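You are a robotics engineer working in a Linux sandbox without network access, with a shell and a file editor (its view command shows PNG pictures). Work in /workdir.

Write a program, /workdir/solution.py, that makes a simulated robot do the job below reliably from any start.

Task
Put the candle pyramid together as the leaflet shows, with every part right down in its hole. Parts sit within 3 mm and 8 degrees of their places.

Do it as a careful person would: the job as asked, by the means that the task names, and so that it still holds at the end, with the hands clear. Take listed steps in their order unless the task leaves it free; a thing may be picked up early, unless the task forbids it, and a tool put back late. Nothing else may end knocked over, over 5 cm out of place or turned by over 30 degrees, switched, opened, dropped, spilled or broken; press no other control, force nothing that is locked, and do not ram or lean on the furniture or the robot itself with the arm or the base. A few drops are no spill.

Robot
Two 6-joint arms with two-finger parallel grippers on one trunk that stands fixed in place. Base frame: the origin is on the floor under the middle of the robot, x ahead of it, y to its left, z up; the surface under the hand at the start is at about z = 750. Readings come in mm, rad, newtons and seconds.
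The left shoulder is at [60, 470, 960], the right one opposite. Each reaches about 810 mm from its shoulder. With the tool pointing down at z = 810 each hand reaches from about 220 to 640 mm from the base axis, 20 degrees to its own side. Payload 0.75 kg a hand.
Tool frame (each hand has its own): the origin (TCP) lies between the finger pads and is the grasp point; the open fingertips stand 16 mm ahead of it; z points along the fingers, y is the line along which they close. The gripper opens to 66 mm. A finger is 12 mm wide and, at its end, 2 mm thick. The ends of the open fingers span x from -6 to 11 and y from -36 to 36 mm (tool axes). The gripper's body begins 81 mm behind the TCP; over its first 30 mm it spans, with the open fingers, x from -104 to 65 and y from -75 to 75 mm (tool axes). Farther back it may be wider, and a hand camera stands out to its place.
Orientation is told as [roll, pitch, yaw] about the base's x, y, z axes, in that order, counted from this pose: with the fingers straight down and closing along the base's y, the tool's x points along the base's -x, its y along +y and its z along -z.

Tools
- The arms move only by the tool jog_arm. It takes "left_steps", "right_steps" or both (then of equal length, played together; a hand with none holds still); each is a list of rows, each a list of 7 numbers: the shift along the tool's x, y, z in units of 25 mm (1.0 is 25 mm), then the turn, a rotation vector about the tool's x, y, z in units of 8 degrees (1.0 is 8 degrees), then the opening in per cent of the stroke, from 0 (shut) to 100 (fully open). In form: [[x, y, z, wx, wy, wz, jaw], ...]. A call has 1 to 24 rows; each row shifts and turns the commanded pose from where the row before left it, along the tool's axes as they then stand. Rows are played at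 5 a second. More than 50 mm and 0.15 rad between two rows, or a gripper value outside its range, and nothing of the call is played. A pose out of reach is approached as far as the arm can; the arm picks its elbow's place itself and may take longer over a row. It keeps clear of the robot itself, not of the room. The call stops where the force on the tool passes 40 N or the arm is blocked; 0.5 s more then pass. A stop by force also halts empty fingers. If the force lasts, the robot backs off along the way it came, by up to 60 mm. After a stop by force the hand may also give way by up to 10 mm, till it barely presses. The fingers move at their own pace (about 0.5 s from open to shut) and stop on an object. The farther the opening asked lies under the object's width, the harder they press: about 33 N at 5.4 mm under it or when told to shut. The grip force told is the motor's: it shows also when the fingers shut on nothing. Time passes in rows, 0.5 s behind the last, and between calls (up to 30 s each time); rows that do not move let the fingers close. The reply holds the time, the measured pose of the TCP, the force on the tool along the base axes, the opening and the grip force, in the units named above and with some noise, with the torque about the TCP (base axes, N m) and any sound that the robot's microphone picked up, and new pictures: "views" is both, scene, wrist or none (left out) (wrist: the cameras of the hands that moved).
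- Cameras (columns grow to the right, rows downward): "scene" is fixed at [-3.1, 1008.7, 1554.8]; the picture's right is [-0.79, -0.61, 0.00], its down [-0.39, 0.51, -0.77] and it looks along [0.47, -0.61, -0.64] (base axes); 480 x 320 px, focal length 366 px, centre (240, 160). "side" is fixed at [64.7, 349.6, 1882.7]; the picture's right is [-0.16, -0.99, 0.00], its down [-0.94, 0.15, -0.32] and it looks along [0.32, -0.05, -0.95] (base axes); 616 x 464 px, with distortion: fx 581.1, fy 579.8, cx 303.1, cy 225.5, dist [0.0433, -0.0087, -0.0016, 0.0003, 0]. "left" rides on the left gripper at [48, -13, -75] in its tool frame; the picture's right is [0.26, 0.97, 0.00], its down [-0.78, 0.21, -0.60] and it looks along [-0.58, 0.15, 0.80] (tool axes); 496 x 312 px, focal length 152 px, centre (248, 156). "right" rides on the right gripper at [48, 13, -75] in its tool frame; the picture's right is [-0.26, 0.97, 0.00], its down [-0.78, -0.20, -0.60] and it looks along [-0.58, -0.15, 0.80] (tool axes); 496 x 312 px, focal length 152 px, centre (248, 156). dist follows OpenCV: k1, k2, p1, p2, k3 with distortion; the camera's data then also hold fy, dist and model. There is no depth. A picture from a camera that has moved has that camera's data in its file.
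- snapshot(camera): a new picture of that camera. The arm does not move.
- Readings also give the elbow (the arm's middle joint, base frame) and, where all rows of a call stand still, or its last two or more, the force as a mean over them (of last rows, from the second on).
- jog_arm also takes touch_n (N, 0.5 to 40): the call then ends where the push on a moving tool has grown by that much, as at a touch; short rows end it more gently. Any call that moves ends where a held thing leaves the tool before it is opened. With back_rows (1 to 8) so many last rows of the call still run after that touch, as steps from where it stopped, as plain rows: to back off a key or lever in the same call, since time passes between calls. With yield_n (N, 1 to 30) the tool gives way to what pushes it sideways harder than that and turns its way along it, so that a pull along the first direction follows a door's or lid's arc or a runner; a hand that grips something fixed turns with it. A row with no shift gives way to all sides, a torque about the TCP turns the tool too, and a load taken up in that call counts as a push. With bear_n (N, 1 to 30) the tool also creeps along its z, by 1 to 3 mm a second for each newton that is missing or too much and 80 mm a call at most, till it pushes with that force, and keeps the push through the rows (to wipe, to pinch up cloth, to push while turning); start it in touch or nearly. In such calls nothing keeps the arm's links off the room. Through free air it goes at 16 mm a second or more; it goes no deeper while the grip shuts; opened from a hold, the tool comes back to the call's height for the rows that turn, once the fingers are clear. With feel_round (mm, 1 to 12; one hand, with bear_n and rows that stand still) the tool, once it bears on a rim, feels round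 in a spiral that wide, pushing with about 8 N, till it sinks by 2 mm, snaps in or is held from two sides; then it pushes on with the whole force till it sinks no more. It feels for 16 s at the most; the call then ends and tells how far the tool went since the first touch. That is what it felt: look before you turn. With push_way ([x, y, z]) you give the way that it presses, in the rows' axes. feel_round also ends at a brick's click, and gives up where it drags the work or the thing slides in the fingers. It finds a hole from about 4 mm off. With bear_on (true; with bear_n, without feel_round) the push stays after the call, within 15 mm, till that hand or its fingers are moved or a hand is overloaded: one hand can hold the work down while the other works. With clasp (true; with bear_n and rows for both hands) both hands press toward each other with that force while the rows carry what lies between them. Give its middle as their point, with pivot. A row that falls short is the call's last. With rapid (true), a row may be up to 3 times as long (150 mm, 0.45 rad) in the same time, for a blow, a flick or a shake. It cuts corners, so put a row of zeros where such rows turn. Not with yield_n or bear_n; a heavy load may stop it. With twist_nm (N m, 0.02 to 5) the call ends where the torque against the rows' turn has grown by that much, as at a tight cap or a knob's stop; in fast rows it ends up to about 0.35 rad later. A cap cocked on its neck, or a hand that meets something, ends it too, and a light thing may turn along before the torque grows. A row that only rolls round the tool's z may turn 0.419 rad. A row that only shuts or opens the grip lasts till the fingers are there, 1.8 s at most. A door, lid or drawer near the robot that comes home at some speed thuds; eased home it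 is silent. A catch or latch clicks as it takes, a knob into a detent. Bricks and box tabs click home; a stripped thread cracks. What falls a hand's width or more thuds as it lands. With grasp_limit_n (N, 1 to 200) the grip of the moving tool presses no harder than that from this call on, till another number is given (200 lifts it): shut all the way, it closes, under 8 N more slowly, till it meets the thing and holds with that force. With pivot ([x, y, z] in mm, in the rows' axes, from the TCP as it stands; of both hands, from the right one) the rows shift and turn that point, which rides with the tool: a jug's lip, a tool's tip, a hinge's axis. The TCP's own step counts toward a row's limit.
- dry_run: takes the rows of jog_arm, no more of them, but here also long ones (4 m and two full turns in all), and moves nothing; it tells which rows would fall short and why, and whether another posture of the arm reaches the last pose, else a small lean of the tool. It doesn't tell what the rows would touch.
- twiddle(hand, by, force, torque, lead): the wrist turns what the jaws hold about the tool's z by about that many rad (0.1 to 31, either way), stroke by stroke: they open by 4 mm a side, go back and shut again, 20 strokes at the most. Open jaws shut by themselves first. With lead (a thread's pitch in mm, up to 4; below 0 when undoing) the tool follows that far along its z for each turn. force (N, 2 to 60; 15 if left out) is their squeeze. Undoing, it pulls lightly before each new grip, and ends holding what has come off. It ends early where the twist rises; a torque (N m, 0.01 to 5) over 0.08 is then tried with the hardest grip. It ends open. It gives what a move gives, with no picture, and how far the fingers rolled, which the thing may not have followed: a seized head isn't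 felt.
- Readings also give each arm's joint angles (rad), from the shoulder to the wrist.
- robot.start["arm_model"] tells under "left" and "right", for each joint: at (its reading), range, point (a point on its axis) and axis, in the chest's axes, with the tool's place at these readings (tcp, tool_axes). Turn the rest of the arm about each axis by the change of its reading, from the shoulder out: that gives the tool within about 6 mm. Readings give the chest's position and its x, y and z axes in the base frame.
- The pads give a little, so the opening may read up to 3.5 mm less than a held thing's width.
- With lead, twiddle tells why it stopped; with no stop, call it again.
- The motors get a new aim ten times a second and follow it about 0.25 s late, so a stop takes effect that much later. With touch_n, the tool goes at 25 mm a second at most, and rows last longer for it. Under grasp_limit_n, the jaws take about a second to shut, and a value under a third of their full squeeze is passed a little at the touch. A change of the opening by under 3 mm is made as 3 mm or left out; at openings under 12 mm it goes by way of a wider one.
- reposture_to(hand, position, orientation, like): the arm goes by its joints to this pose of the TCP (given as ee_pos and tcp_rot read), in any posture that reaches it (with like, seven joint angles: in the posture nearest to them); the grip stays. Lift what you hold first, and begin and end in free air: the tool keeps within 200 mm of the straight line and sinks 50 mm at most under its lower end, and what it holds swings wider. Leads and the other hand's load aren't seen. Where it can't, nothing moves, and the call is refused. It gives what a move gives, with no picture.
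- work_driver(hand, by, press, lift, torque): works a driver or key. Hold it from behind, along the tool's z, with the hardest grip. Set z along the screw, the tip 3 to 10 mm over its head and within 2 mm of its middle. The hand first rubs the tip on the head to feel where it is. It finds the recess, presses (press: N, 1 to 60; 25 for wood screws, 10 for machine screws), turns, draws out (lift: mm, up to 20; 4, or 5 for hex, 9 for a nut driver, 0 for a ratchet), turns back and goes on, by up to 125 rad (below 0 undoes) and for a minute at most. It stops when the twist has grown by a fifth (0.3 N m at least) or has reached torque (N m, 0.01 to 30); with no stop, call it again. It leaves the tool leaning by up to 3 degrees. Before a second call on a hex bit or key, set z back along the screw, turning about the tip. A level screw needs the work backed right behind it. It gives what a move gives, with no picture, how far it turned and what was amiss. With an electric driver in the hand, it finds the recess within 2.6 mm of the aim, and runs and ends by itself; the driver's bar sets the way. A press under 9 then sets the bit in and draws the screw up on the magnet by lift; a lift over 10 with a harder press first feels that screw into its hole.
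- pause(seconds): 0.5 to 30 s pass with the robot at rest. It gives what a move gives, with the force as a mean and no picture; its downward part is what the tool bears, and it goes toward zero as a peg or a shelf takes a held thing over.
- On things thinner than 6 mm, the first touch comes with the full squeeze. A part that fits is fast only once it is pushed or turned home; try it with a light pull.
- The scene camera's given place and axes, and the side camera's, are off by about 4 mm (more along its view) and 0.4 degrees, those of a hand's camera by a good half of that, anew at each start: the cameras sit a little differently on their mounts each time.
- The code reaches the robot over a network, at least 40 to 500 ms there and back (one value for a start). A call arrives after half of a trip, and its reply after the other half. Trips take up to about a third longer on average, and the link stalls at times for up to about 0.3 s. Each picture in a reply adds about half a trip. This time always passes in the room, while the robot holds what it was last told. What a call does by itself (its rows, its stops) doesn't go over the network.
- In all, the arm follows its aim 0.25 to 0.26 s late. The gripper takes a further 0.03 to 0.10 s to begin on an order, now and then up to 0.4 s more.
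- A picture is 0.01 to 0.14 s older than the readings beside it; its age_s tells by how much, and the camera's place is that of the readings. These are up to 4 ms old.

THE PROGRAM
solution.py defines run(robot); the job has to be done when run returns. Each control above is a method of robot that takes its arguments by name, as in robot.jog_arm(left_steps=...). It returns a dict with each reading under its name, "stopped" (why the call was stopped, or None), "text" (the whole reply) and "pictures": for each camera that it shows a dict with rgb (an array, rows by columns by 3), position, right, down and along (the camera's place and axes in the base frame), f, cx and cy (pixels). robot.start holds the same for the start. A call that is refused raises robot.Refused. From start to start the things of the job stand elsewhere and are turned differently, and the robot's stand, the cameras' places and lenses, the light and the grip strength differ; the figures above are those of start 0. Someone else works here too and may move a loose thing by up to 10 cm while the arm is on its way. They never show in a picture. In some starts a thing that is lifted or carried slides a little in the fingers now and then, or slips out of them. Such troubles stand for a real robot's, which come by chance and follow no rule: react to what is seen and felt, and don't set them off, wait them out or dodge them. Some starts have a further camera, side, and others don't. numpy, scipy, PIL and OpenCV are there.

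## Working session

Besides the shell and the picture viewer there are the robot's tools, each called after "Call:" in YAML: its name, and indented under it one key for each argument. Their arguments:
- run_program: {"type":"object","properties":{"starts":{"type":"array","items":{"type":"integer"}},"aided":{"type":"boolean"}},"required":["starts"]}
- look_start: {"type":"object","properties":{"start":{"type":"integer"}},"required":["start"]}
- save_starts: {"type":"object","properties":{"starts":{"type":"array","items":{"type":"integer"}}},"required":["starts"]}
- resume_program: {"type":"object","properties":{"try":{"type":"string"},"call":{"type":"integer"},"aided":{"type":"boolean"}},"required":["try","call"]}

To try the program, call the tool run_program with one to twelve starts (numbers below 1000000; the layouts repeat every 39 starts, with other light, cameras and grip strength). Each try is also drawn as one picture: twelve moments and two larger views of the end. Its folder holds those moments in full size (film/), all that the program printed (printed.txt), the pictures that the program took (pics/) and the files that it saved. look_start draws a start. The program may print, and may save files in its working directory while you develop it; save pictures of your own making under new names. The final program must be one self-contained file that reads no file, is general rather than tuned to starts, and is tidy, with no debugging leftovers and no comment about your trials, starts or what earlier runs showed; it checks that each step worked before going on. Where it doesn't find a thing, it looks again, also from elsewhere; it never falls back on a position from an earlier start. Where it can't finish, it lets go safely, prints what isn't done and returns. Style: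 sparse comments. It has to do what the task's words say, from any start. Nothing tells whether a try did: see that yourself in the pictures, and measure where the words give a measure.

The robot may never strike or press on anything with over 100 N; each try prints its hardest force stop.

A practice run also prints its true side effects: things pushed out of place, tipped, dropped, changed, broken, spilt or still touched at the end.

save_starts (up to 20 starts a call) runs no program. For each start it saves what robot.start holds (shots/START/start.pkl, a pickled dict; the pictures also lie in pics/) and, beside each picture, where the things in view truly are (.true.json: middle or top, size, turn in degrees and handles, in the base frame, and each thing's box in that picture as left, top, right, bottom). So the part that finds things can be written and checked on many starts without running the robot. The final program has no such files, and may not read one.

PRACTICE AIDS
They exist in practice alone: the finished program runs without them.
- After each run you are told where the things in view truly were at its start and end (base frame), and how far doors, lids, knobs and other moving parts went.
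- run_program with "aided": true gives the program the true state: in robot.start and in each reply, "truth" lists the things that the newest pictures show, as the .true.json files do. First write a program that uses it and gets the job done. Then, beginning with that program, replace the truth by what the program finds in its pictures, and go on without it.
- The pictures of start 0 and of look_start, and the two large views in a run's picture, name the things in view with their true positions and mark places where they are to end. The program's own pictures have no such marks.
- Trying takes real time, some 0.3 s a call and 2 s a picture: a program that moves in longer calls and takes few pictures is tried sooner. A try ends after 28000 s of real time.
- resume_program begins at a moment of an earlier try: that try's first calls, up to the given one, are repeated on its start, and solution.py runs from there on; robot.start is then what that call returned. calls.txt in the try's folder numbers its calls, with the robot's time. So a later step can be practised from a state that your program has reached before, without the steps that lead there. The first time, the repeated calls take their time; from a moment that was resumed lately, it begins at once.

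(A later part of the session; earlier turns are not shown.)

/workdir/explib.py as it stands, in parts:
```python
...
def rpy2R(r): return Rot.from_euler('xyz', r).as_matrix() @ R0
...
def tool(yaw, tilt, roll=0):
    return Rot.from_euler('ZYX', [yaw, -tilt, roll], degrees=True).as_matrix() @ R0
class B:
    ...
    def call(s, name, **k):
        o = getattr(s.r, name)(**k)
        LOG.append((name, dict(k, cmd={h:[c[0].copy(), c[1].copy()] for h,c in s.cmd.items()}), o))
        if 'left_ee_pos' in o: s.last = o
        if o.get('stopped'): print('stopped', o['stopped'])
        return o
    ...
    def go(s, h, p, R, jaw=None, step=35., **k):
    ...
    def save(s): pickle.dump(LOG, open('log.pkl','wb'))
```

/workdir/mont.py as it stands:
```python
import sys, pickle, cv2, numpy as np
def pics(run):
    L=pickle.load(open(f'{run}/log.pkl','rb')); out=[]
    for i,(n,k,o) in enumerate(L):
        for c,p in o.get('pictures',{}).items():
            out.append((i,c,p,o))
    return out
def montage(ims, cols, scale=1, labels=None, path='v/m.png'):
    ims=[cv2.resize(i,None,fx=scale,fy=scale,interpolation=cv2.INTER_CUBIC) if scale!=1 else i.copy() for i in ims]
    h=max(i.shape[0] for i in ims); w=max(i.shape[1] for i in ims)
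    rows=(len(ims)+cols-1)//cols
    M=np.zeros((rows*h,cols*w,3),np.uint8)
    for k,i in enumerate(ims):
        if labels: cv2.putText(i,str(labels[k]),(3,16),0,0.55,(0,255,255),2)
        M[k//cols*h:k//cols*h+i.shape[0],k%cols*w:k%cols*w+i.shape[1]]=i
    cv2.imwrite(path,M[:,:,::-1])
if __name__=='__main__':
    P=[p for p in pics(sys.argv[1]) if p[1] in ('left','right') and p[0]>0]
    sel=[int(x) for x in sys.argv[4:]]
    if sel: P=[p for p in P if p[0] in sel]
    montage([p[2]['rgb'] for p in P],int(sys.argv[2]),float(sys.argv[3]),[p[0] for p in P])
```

View /workdir/v/m1.png

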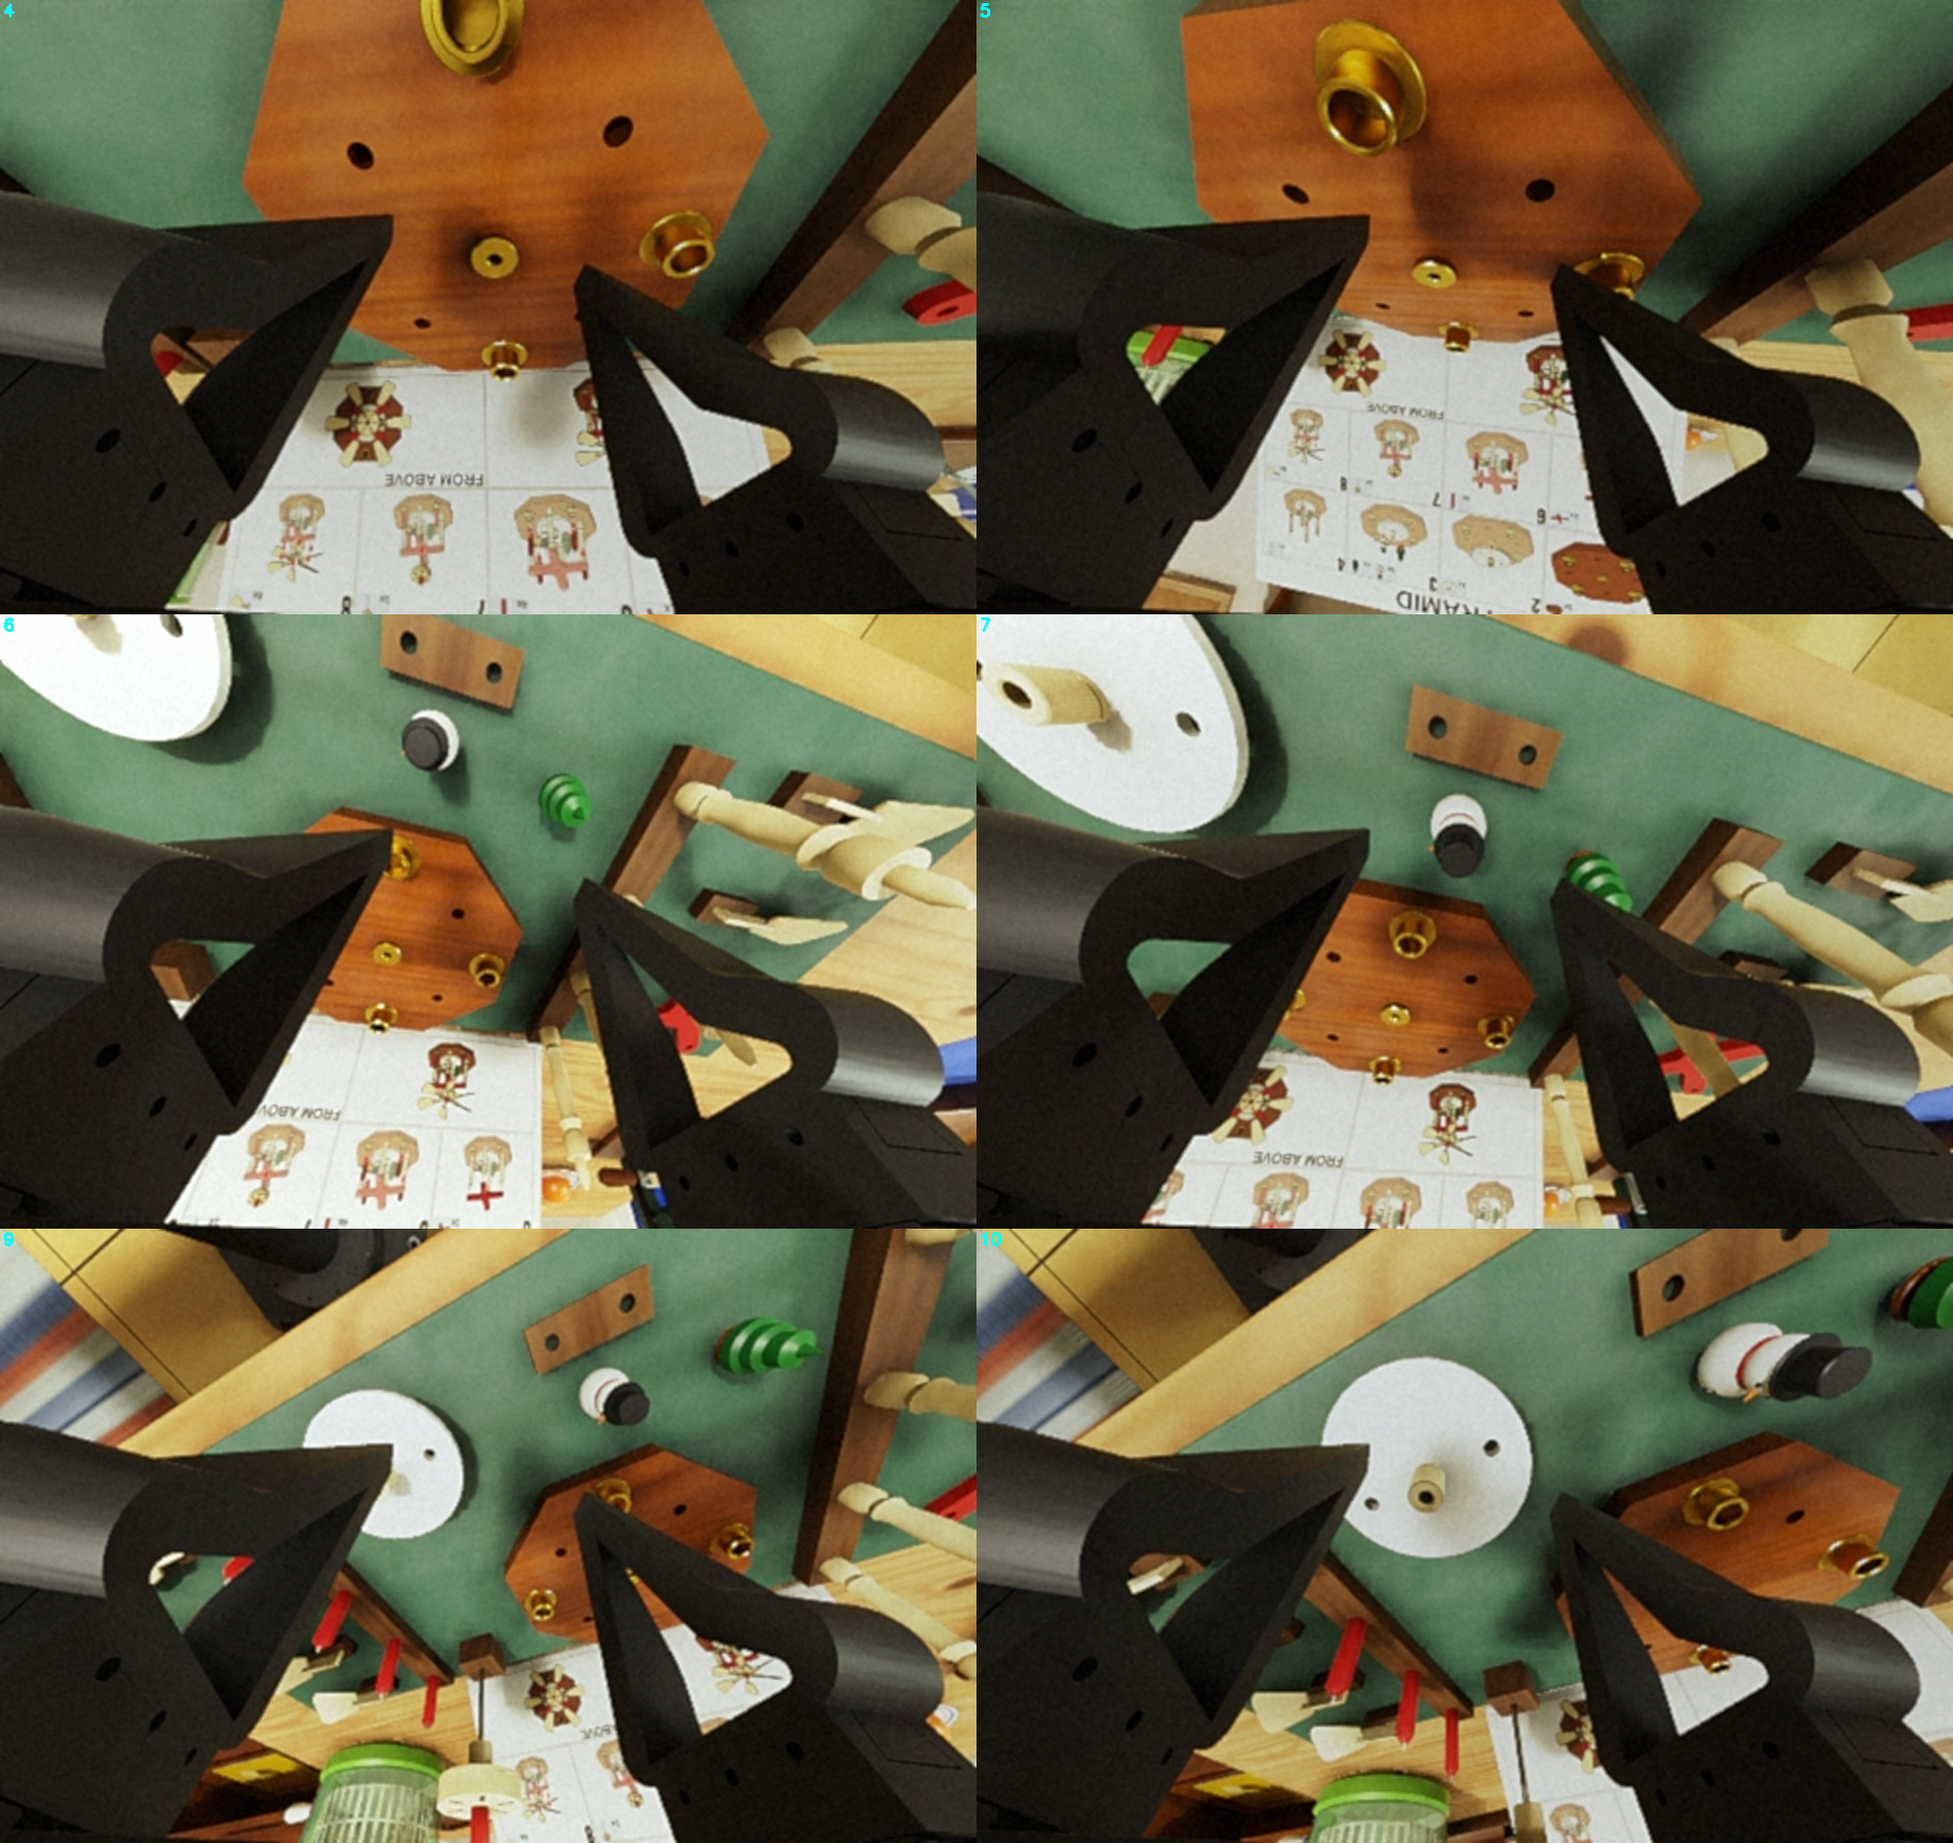

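View /workdir/v/m.png

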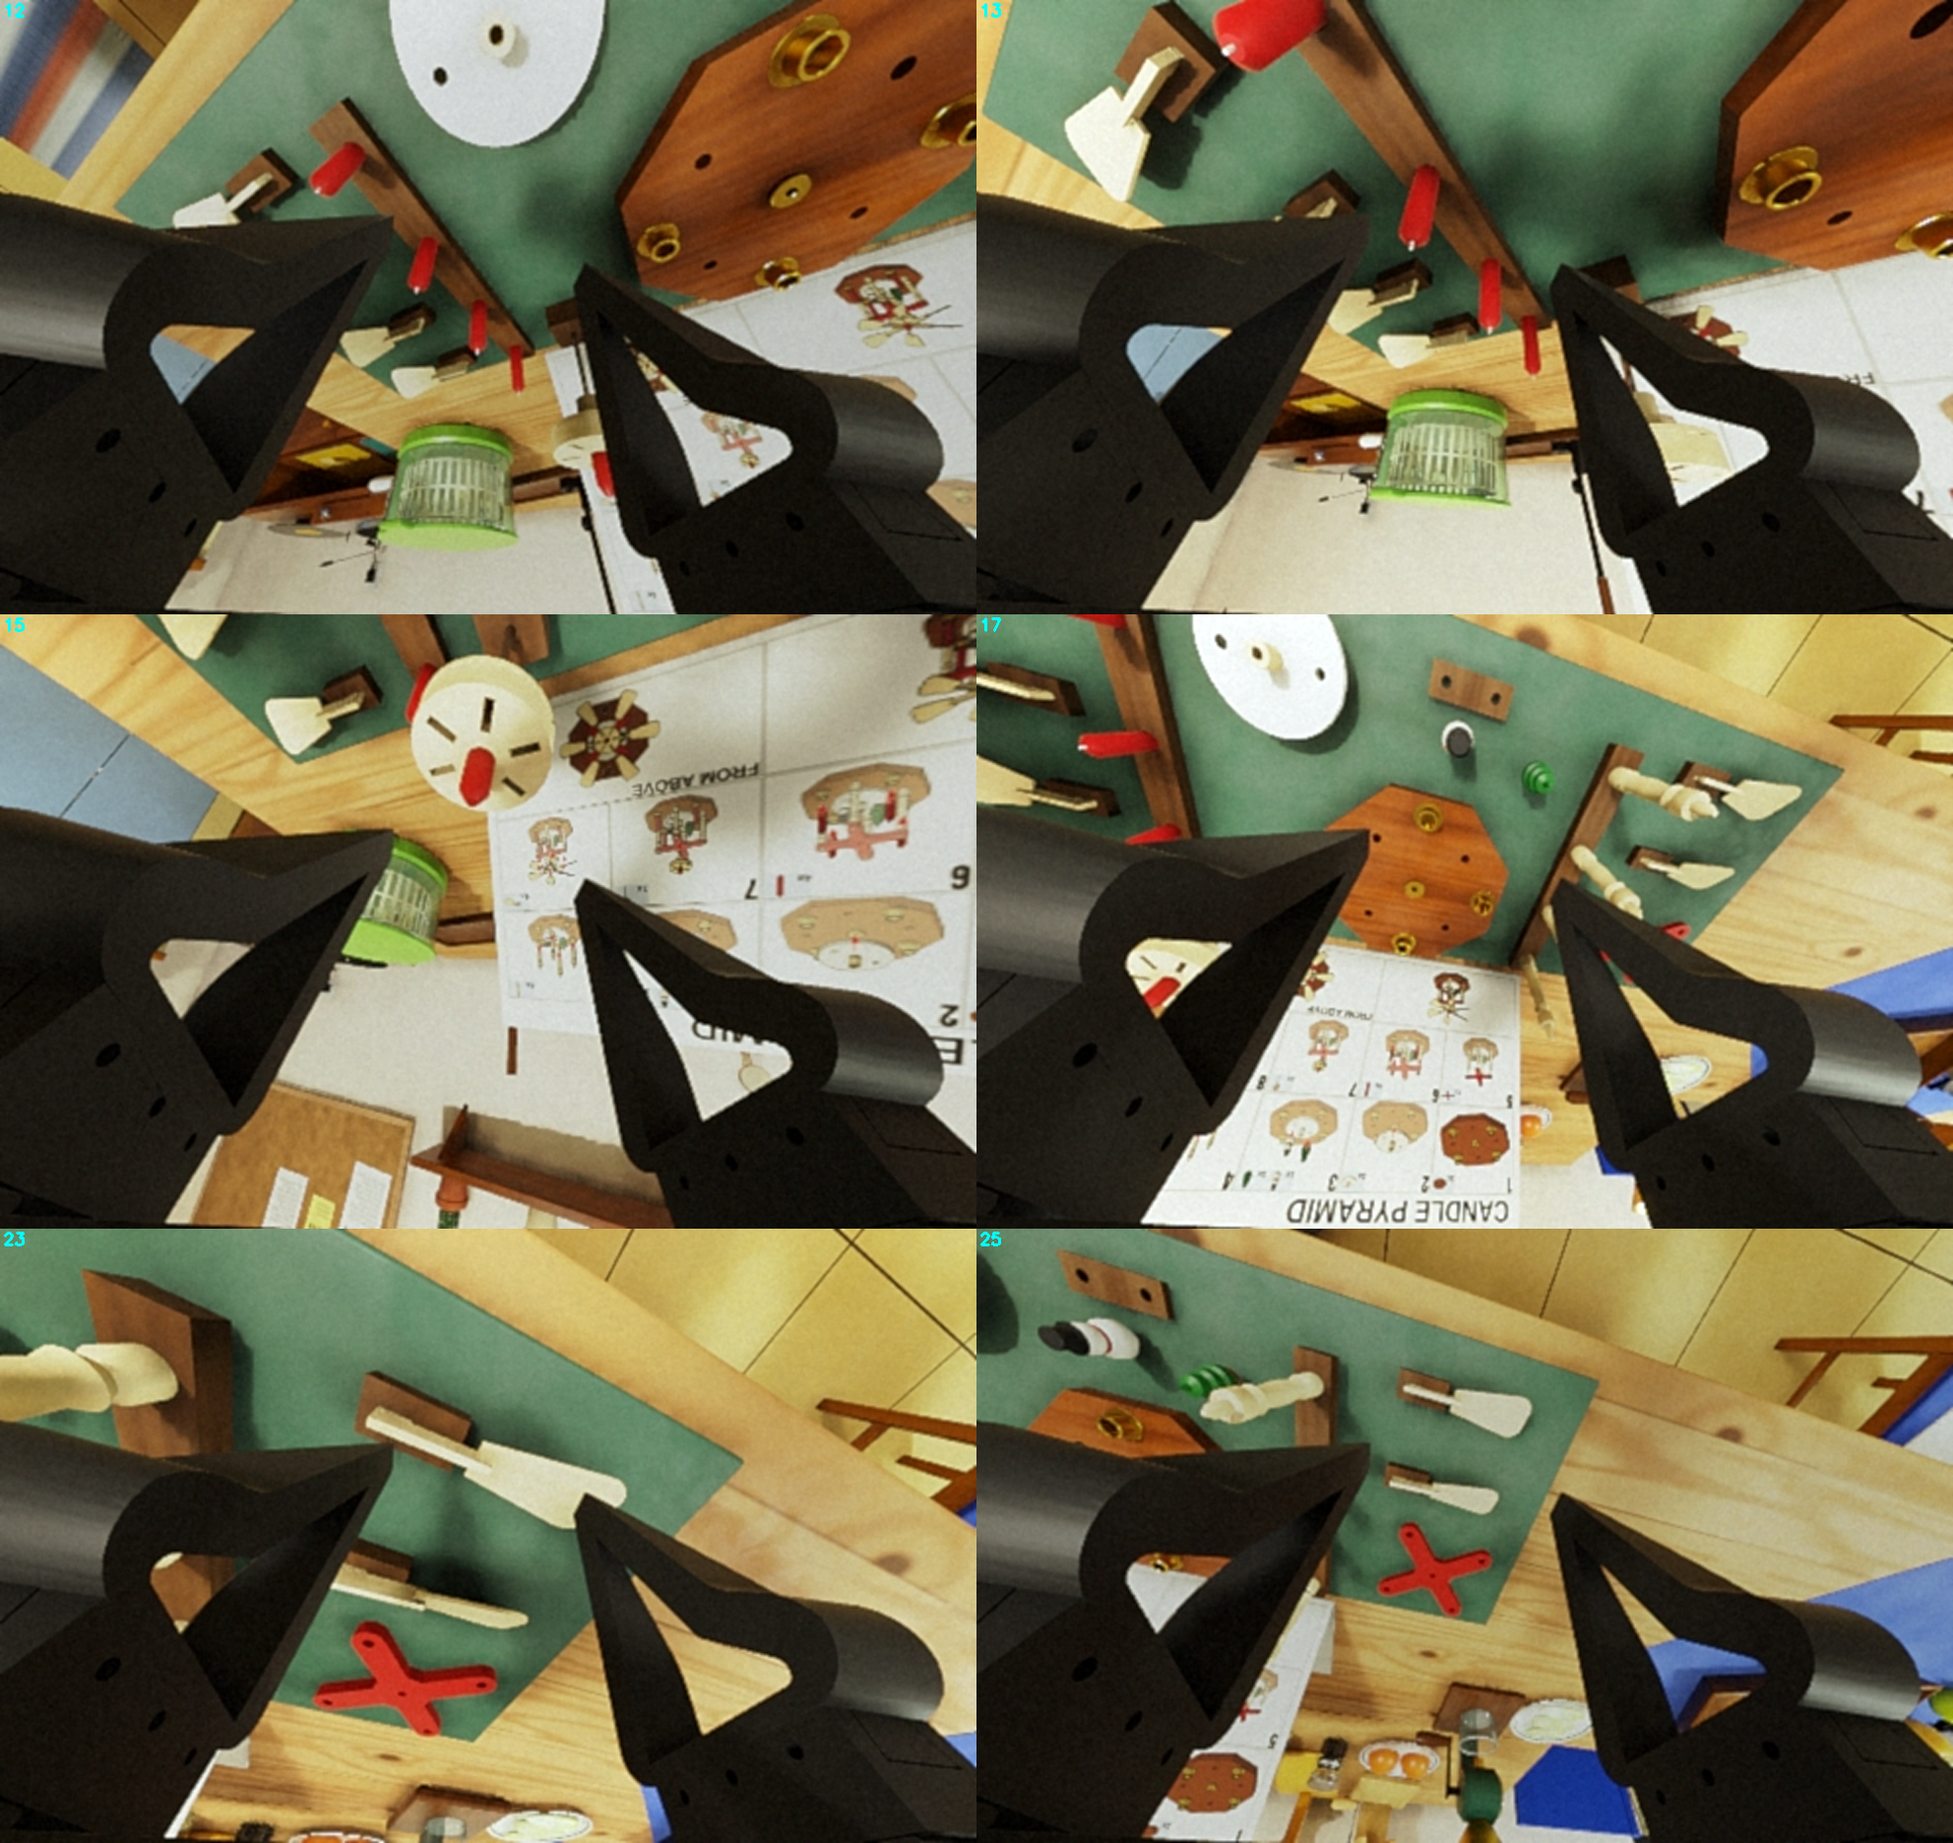

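```bash
cd /workdir; python3 - <<'EOF'
import pickle, numpy as np
exec(open('explib.py').read())
for s in list(range(0,39,3)):
    d=pickle.load(open(f'shots/{s}/start.pkl','rb'))
    out=[]
    for c in ('left','right','scene'):
        p=d['pictures'][c]; out.append((p['rgb'].shape[:2],p['f'],p['cx'],p['cy'],'dist' in p))
    p=d['pictures']['left']; R=rpy2R(d['left_tcp_rot'])
    print(s,out[0],out[2],np.round(R.T@(p['position']-d['left_ee_pos']),1),np.round(R.T@p['along'],3),d['pictures']['scene']['position'],d['left_ee_pos'])
EOF
cat explib.py > solution.py; cat >> solution.py <<'EOF'
def run(robot):
    b = B(robot)
    try:
        b.go('left',(450,300,1050),tool(0,20))
        for p,yaw,tilt in [((640,330,900),15,15),((640,250,900),15,15),((640,170,900),0,15),((610,330,830),15,15),((610,220,830),0,15),((660,330,960),15,20),((660,200,950),0,25)]:
            o = b.go('left', p, tool(yaw,tilt), views='wrist')
        b.go('left',(450,300,1050),tool(0,20))
        b.go('left',(500,260,900),tool(0,0),views='wrist')
        b.go('left',(540,260,930),tool(0,45),views='wrist')
        for j in (75,50,30,15,0):
            b.go('left',(540,260,930),tool(0,45),jaw=j,views='wrist')
        b.go('left',(450,300,1050),tool(0,20),jaw=100)
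        b.go('right',(380,-200,1050),tool(90,30))
        for yaw in (-90,-45,0,45,90):
            b.go('left',(380,60,1050),tool(yaw,0),views='both')
            b.call('snapshot',camera='right')
            b.call('snapshot',camera='side')
        b.go('left',(380,60,1050),tool(0,0),jaw=0)
        b.call('snapshot',camera='right')
        b.go('left',(380,60,1050),tool(-90,0),jaw=0)
        b.call('snapshot',camera='right')
        b.go('left',(380,20,1050),tool(-90,60),jaw=100)
        b.call('snapshot',camera='right')
    finally:
        b.save()
EOF
```

```text
0 ((312, 496), 151.5, 248.0, 156.0, False) ((320, 480), 365.8, 240.0, 160.0, False) [ 48.4 -12.5 -74.8] [-0.577  0.153  0.803] [  -3.1 1008.7 1554.8] [298.4, 294.4, 1135.1]
3 ((312, 496), 151.5, 248.0, 156.0, False) ((320, 480), 439.6, 240.0, 160.0, False) [ 47.8 -12.5 -74.8] [-0.575  0.154  0.803] [-145.7 1202.1 1578. ] [258.0, 131.7, 1108.9]
6 ((312, 496), 151.5, 248.0, 156.0, False) ((320, 480), 315.3, 240.0, 160.0, False) [ 46.7 -13.  -75. ] [-0.577  0.152  0.803] [ 196.   898.9 1571.2] [321.0, 149.1, 1027.1]
9 ((312, 496), 151.5, 248.0, 156.0, False) ((320, 480), 367.6, 240.0, 160.0, False) [ 48.2 -12.9 -74.6] [-0.578  0.151  0.802] [1018.1 -119.3 1585.1] [367.6, 198.8, 1031.9]
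12 ((312, 496), 151.5, 248.0, 156.0, False) ((320, 480), 439.6, 240.0, 160.0, False) [ 48.4 -12.4 -74.7] [-0.577  0.153  0.802] [-193.4 1151.8 1708.8] [398.2, 335.5, 1093.7]
15 ((312, 496), 151.5, 248.0, 156.0, False) ((320, 480), 381.0, 240.0, 160.0, False) [ 48.1 -12.2 -74.6] [-0.576  0.155  0.802] [  27.7 1020.4 1447.7] [338.9, 245.1, 1077.9]
18 ((312, 496), 151.5, 248.0, 156.0, False) ((320, 480), 390.0, 240.0, 160.0, False) [ 48.  -12.2 -74.7] [-0.577  0.153  0.803] [ 975.5 -152.  1601.3] [316.9, 156.6, 1027.3]
21 ((312, 496), 151.5, 248.0, 156.0, False) ((320, 480), 439.6, 240.0, 160.0, False) [ 48.3 -12.3 -74.9] [-0.576  0.153  0.803] [-149.1 1131.8 1588.2] [331.2, 124.6, 1050.7]
24 ((312, 496), 151.5, 248.0, 156.0, False) ((320, 480), 439.6, 240.0, 160.0, False) [ 48.3 -12.9 -74.7] [-0.576  0.153  0.803] [ -90.9 1254.2 1594.9] [353.0, 224.0, 1060.8]
27 ((312, 496), 151.5, 248.0, 156.0, False) ((320, 480), 336.8, 240.0, 160.0, False) [ 48.3 -12.4 -74.9] [-0.579  0.151  0.801] [ 844.4  699.5 1565.4] [361.6, 209.0, 1005.6]
30 ((312, 496), 151.5, 248.0, 156.0, False) ((320, 480), 393.5, 240.0, 160.0, False) [ 47.5 -13.2 -75. ] [-0.577  0.151  0.803] [1051.5   26.1 1559.8] [319.3, 151.7, 1042.5]
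33 ((312, 496), 151.5, 248.0, 156.0, False) ((320, 480), 439.6, 240.0, 160.0, False) [ 47.1 -13.5 -74.7] [-0.578  0.155  0.802] [ -71.6 1306.  1608.4] [356.3, 274.0, 1064.1]
36 ((312, 496), 151.5, 248.0, 156.0, False) ((320, 480), 344.1, 240.0, 160.0, False) [ 48.5 -13.1 -74.6] [-0.577  0.152  0.802] [ 984.7  375.5 1685.1] [369.8, 194.2, 1027.8]
```

Call:
run_program:
  starts: [37]

```text
start 37: the program ran to its end; ended at 73 s after 39 calls; force stops 0; side effects: none; picture: runs/004_start37/film.png
truly, at the start (base frame, mm): snow disc middle [355.0, 105.0, 787.0], turned -90.0 degrees; wooden fir middle [378.0, 254.0, 794.0], turned -52.0 degrees; wooden snowman middle [456.0, 51.0, 793.0], turned 110.0 degrees; turned post middle [360.0, 410.0, 838.0], turned -90.0 degrees; pyramid candle middle [360.0, -5.0, 797.0], turned -90.0 degrees; turned post middle [440.0, 410.0, 838.0], turned -90.0 degrees; pyramid candle middle [440.0, -5.0, 797.0], turned -90.0 degrees; turned post middle [520.0, 410.0, 838.0], turned -90.0 degrees; pyramid candle middle [520.0, -5.0, 797.0], turned -90.0 degrees; turned post middle [600.0, 410.0, 838.0], turned -90.0 degrees; pyramid candle middle [600.0, -5.0, 797.0], turned -90.0 degrees; cross frame middle [556.0, 536.0, 767.0], turned 76.0 degrees; hub shaft middle [589.0, 64.0, 848.0], turned -90.0 degrees; wooden vane middle [340.0, 544.0, 777.0], turned 90.0 degrees; wooden vane middle [430.0, 545.0, 777.0], turned 90.0 degrees; wooden vane middle [340.0, -125.0, 777.0], turned -90.0 degrees
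truly, at the end (base frame, mm): snow disc middle [355.0, 105.0, 787.0], turned -90.0 degrees; wooden fir middle [378.0, 254.0, 794.0], turned -52.0 degrees; wooden snowman middle [456.0, 51.0, 793.0], turned 110.0 degrees; turned post middle [360.0, 410.0, 838.0], turned -90.0 degrees; pyramid candle middle [360.0, -5.0, 797.0], turned -90.0 degrees; turned post middle [440.0, 410.0, 838.0], turned -90.0 degrees; pyramid candle middle [440.0, -5.0, 797.0], turned -90.0 degrees; turned post middle [520.0, 410.0, 838.0], turned -90.0 degrees; pyramid candle middle [520.0, -5.0, 797.0], turned -90.0 degrees; turned post middle [600.0, 410.0, 838.0], turned -90.0 degrees; pyramid candle middle [600.0, -5.0, 797.0], turned -90.0 degrees; cross frame middle [556.0, 536.0, 767.0], turned 76.0 degrees; hub shaft middle [589.0, 63.0, 848.0], turned -90.0 degrees; wooden vane middle [340.0, 544.0, 777.0], turned 90.0 degrees; wooden vane middle [430.0, 545.0, 777.0], turned 90.0 degrees; wooden vane middle [340.0, -125.0, 777.0], turned -90.0 degrees
```

```bash
cd /workdir; python3 - <<'EOF'
from mont import *
P=pics('runs/004_start37')
print([(p[0],p[1]) for p in P])
sel=[p for p in P if p[0] in (2,3,4,5,6,8)]
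montage([p[2]['rgb'][::-1,::-1][100:,30:466].copy() for p in sel],2,2,[p[0] for p in sel])
EOF
```

```text
[(0, 'scene'), (0, 'right'), (0, 'left'), (0, 'side'), (2, 'left'), (3, 'left'), (4, 'left'), (5, 'left'), (6, 'left'), (7, 'left'), (8, 'left'), (10, 'left'), (11, 'left'), (12, 'left'), (13, 'left'), (14, 'left'), (15, 'left'), (16, 'left'), (19, 'scene'), (19, 'left'), (20, 'right'), (21, 'side'), (22, 'scene'), (22, 'left'), (23, 'right'), (24, 'side'), (25, 'scene'), (25, 'left'), (26, 'right'), (27, 'side'), (28, 'scene'), (28, 'left'), (29, 'right'), (30, 'side'), (31, 'scene'), (31, 'left'), (32, 'right'), (33, 'side'), (35, 'right'), (37, 'right'), (39, 'right')]
```

View /workdir/v/m.png

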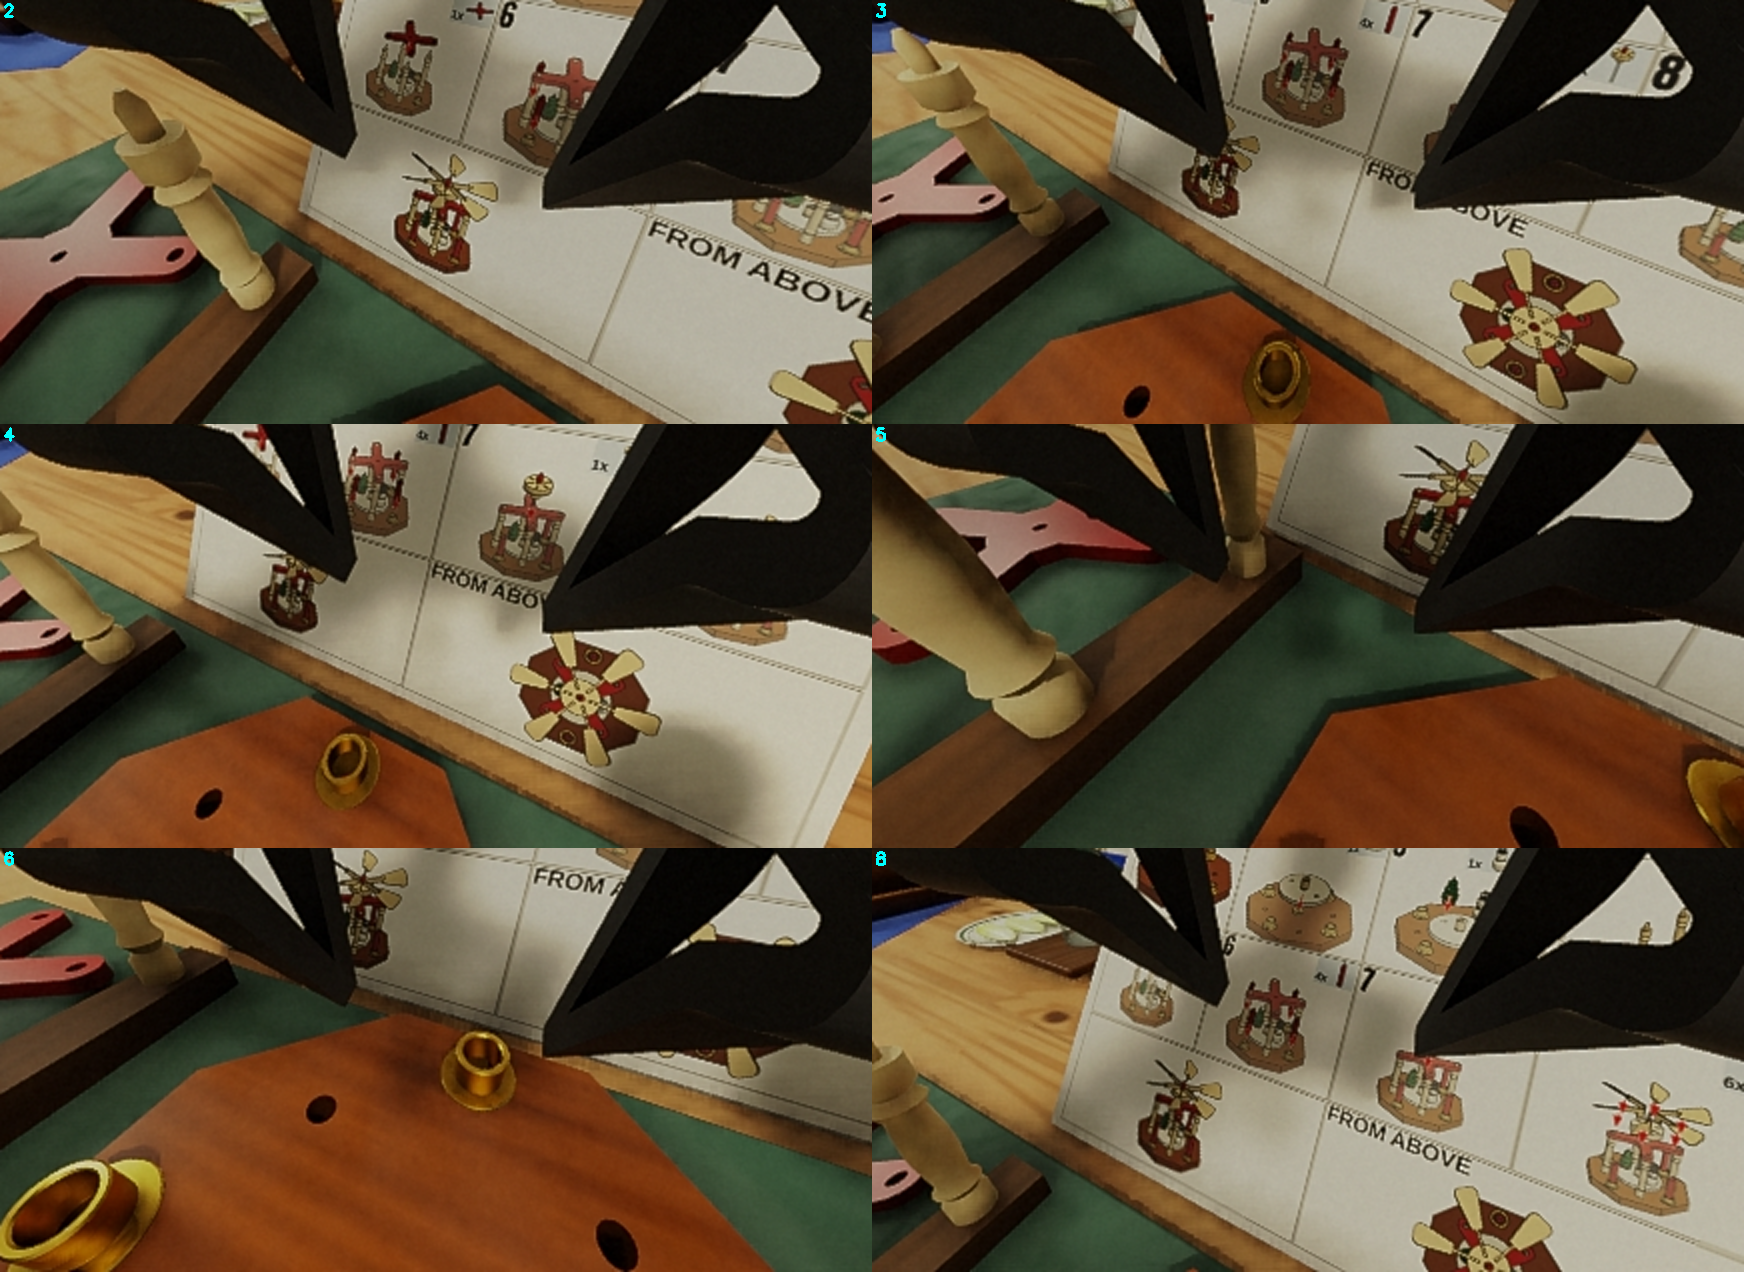

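```bash
cd /workdir; python3 - <<'EOF'
from mont import *
P=pics('runs/004_start37')
D={(p[0],p[1]):p for p in P}
g=lambda im:(255*(im/255.)**0.55).astype(np.uint8)
ims=[g(D[k][2]['rgb']) for k in [(20,'right'),(26,'right'),(32,'right'),(39,'right'),(15,'left'),(16,'left')]]
ims=[cv2.resize(i,None,fx=1.25,fy=1.25,interpolation=cv2.INTER_CUBIC) for i in ims]
a=cv2.resize(D[(3,'left')][2]['rgb'][::-1,::-1][215:312,305:425],(483,390),interpolation=cv2.INTER_CUBIC)
b=cv2.resize(D[(7,'left')][2]['rgb'][::-1,::-1][70:190,200:380],(585,390),interpolation=cv2.INTER_CUBIC)
c=cv2.resize(D[(11,'left')][2]['rgb'][::-1,::-1][0:150,130:360],(598,390),interpolation=cv2.INTER_CUBIC)
montage(ims+[a,b,c],3)
EOF
```

```text
(no output)
```

View /workdir/v/m.png

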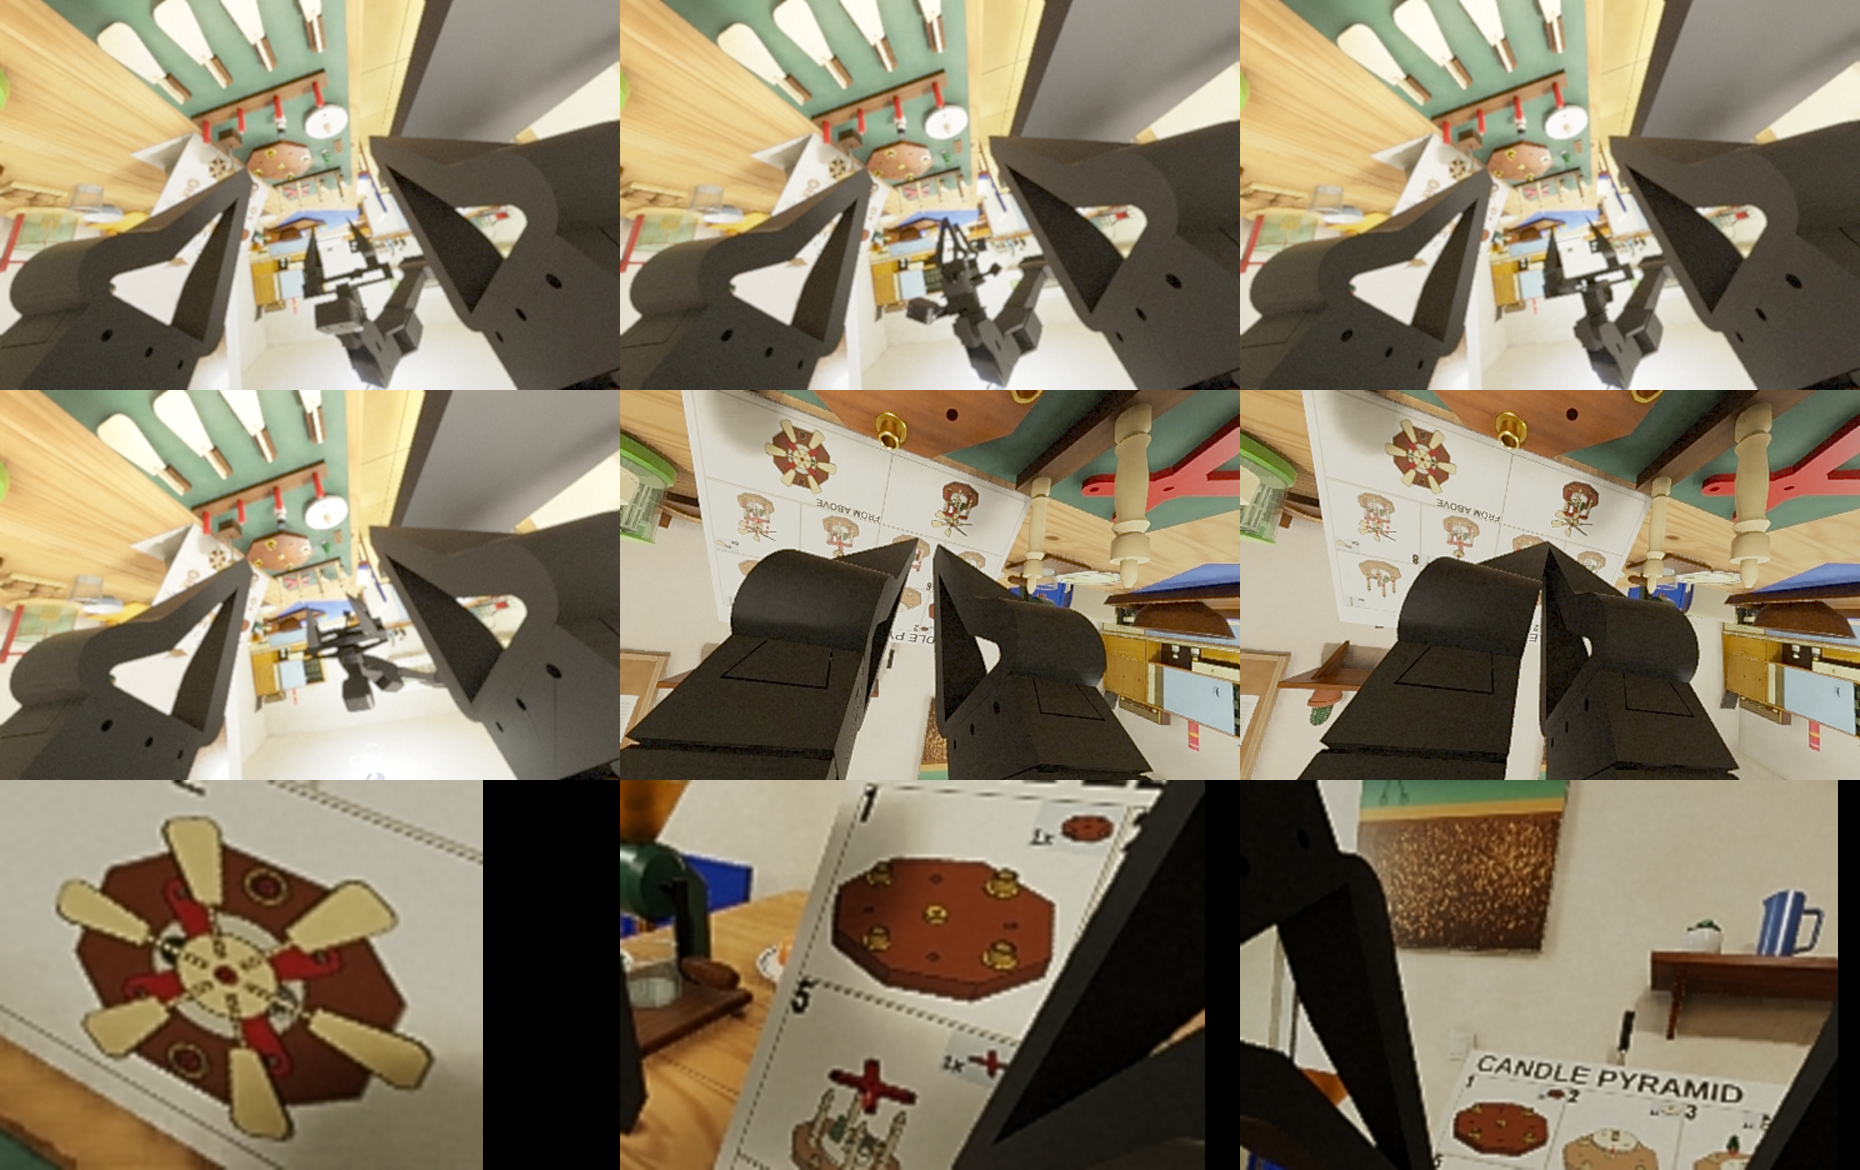

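```bash
cd /workdir; cat > offl.py <<'EOF'
import pickle, json, glob, cv2, numpy as np
from mont import montage, pics
def truth0(s):
    th={}
    for f in glob.glob(f'shots/{s}/pics/*.true.json'):
        for t in json.load(open(f))['things']: th[(t['name'],tuple(t['centre']))]=t
    return list(th.values())
def kitoff(s):
    P=[t['centre'] for t in truth0(s) if t['name']=='turned post']
    return np.array([min(p[0] for p in P)-360,P[0][1]-460,0.])
def start(s): return pickle.load(open(f'shots/{s}/start.pkl','rb'))
def proj(p,X):
    d=X-p['position']; z=d@p['along']; x=d@p['right']/z; y=d@p['down']/z
    if 'dist' in p:
        k1,k2,p1,p2,k3=p['dist']; r2=x*x+y*y; g=1+k1*r2+k2*r2**2+k3*r2**3
        x,y=x*g+2*p1*x*y+p2*(r2+2*x*x),y*g+p1*(r2+2*y*y)+2*p2*x*y
    return np.stack([p['cx']+p['f']*x,p['cy']+p.get('fy',p['f'])*y],-1)
EOF
python3 - <<'EOF'
from offl import *
xs=np.arange(760,220,-0.6); ys=np.arange(760,-200,-0.6)
X=np.stack(np.broadcast_arrays(xs[:,None],ys[None,:],768.),-1)
ims=[]
for s in range(39):
    p=start(s)['pictures']['side']
    if s<39 and s%4==0: print(s,p['rgb'].shape,p['f'],p['position'],p.get('model'),p['dist'])
    uv=(proj(p,X+kitoff(s))-0.5).astype(np.float32)
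    ims.append(cv2.remap(p['rgb'],uv[...,0],uv[...,1],cv2.INTER_CUBIC))
M=np.median(np.stack(ims),0).astype(np.uint8)
for x in range(250,760,50):
    r=int((760-x)/0.6); cv2.line(M,(0,r),(1600,r),(0,255,255),1) if x%100==0 else None; cv2.putText(M,str(x),(0,r),0,0.5,(0,0,255),1)
for y in range(-200,760,50):
    c=int((760-y)/0.6); cv2.line(M,(c,0),(c,900),(0,255,255),1) if y%100==0 else None; cv2.putText(M,str(y),(c,12),0,0.5,(0,0,255),1)
cv2.imwrite('v/m.png',M[:,:,::-1])
EOF
```

```text
0 (464, 616, 3) 581.1 [  64.7  349.6 1882.7] radial [ 0.0433 -0.0087 -0.0016  0.0003  0.    ]
4 (464, 616, 3) 598.4 [ 131.1  356.1 1854.7] radial [ 0.0433 -0.0087 -0.0016  0.0003  0.    ]
8 (464, 616, 3) 443.8 [ 413.4  149.9 1870. ] radial [ 0.0433 -0.0087 -0.0016  0.0003  0.    ]
12 (464, 616, 3) 509.7 [ 178.1  396.  1858. ] radial [ 0.0433 -0.0087 -0.0016  0.0003  0.    ]
16 (464, 616, 3) 599.6 [ 239.1  293.3 1871.2] radial [ 0.0433 -0.0087 -0.0016  0.0003  0.    ]
20 (464, 616, 3) 485.3 [  87.9  919.3 1569. ] radial [ 0.0433 -0.0087 -0.0016  0.0003  0.    ]
24 (464, 616, 3) 631.8 [ 157.4  308.4 1858.9] radial [ 0.0433 -0.0087 -0.0016  0.0003  0.    ]
28 (464, 616, 3) 636.0 [   5.4  334.7 2213.3] radial [ 0.0433 -0.0087 -0.0016  0.0003  0.    ]
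32 (464, 616, 3) 636.0 [  -8.9  515.3 2154.4] radial [ 0.0433 -0.0087 -0.0016  0.0003  0.    ]
36 (464, 616, 3) 573.5 [ 132.5  255.1 1864.1] radial [ 0.0433 -0.0087 -0.0016  0.0003  0.    ]
```

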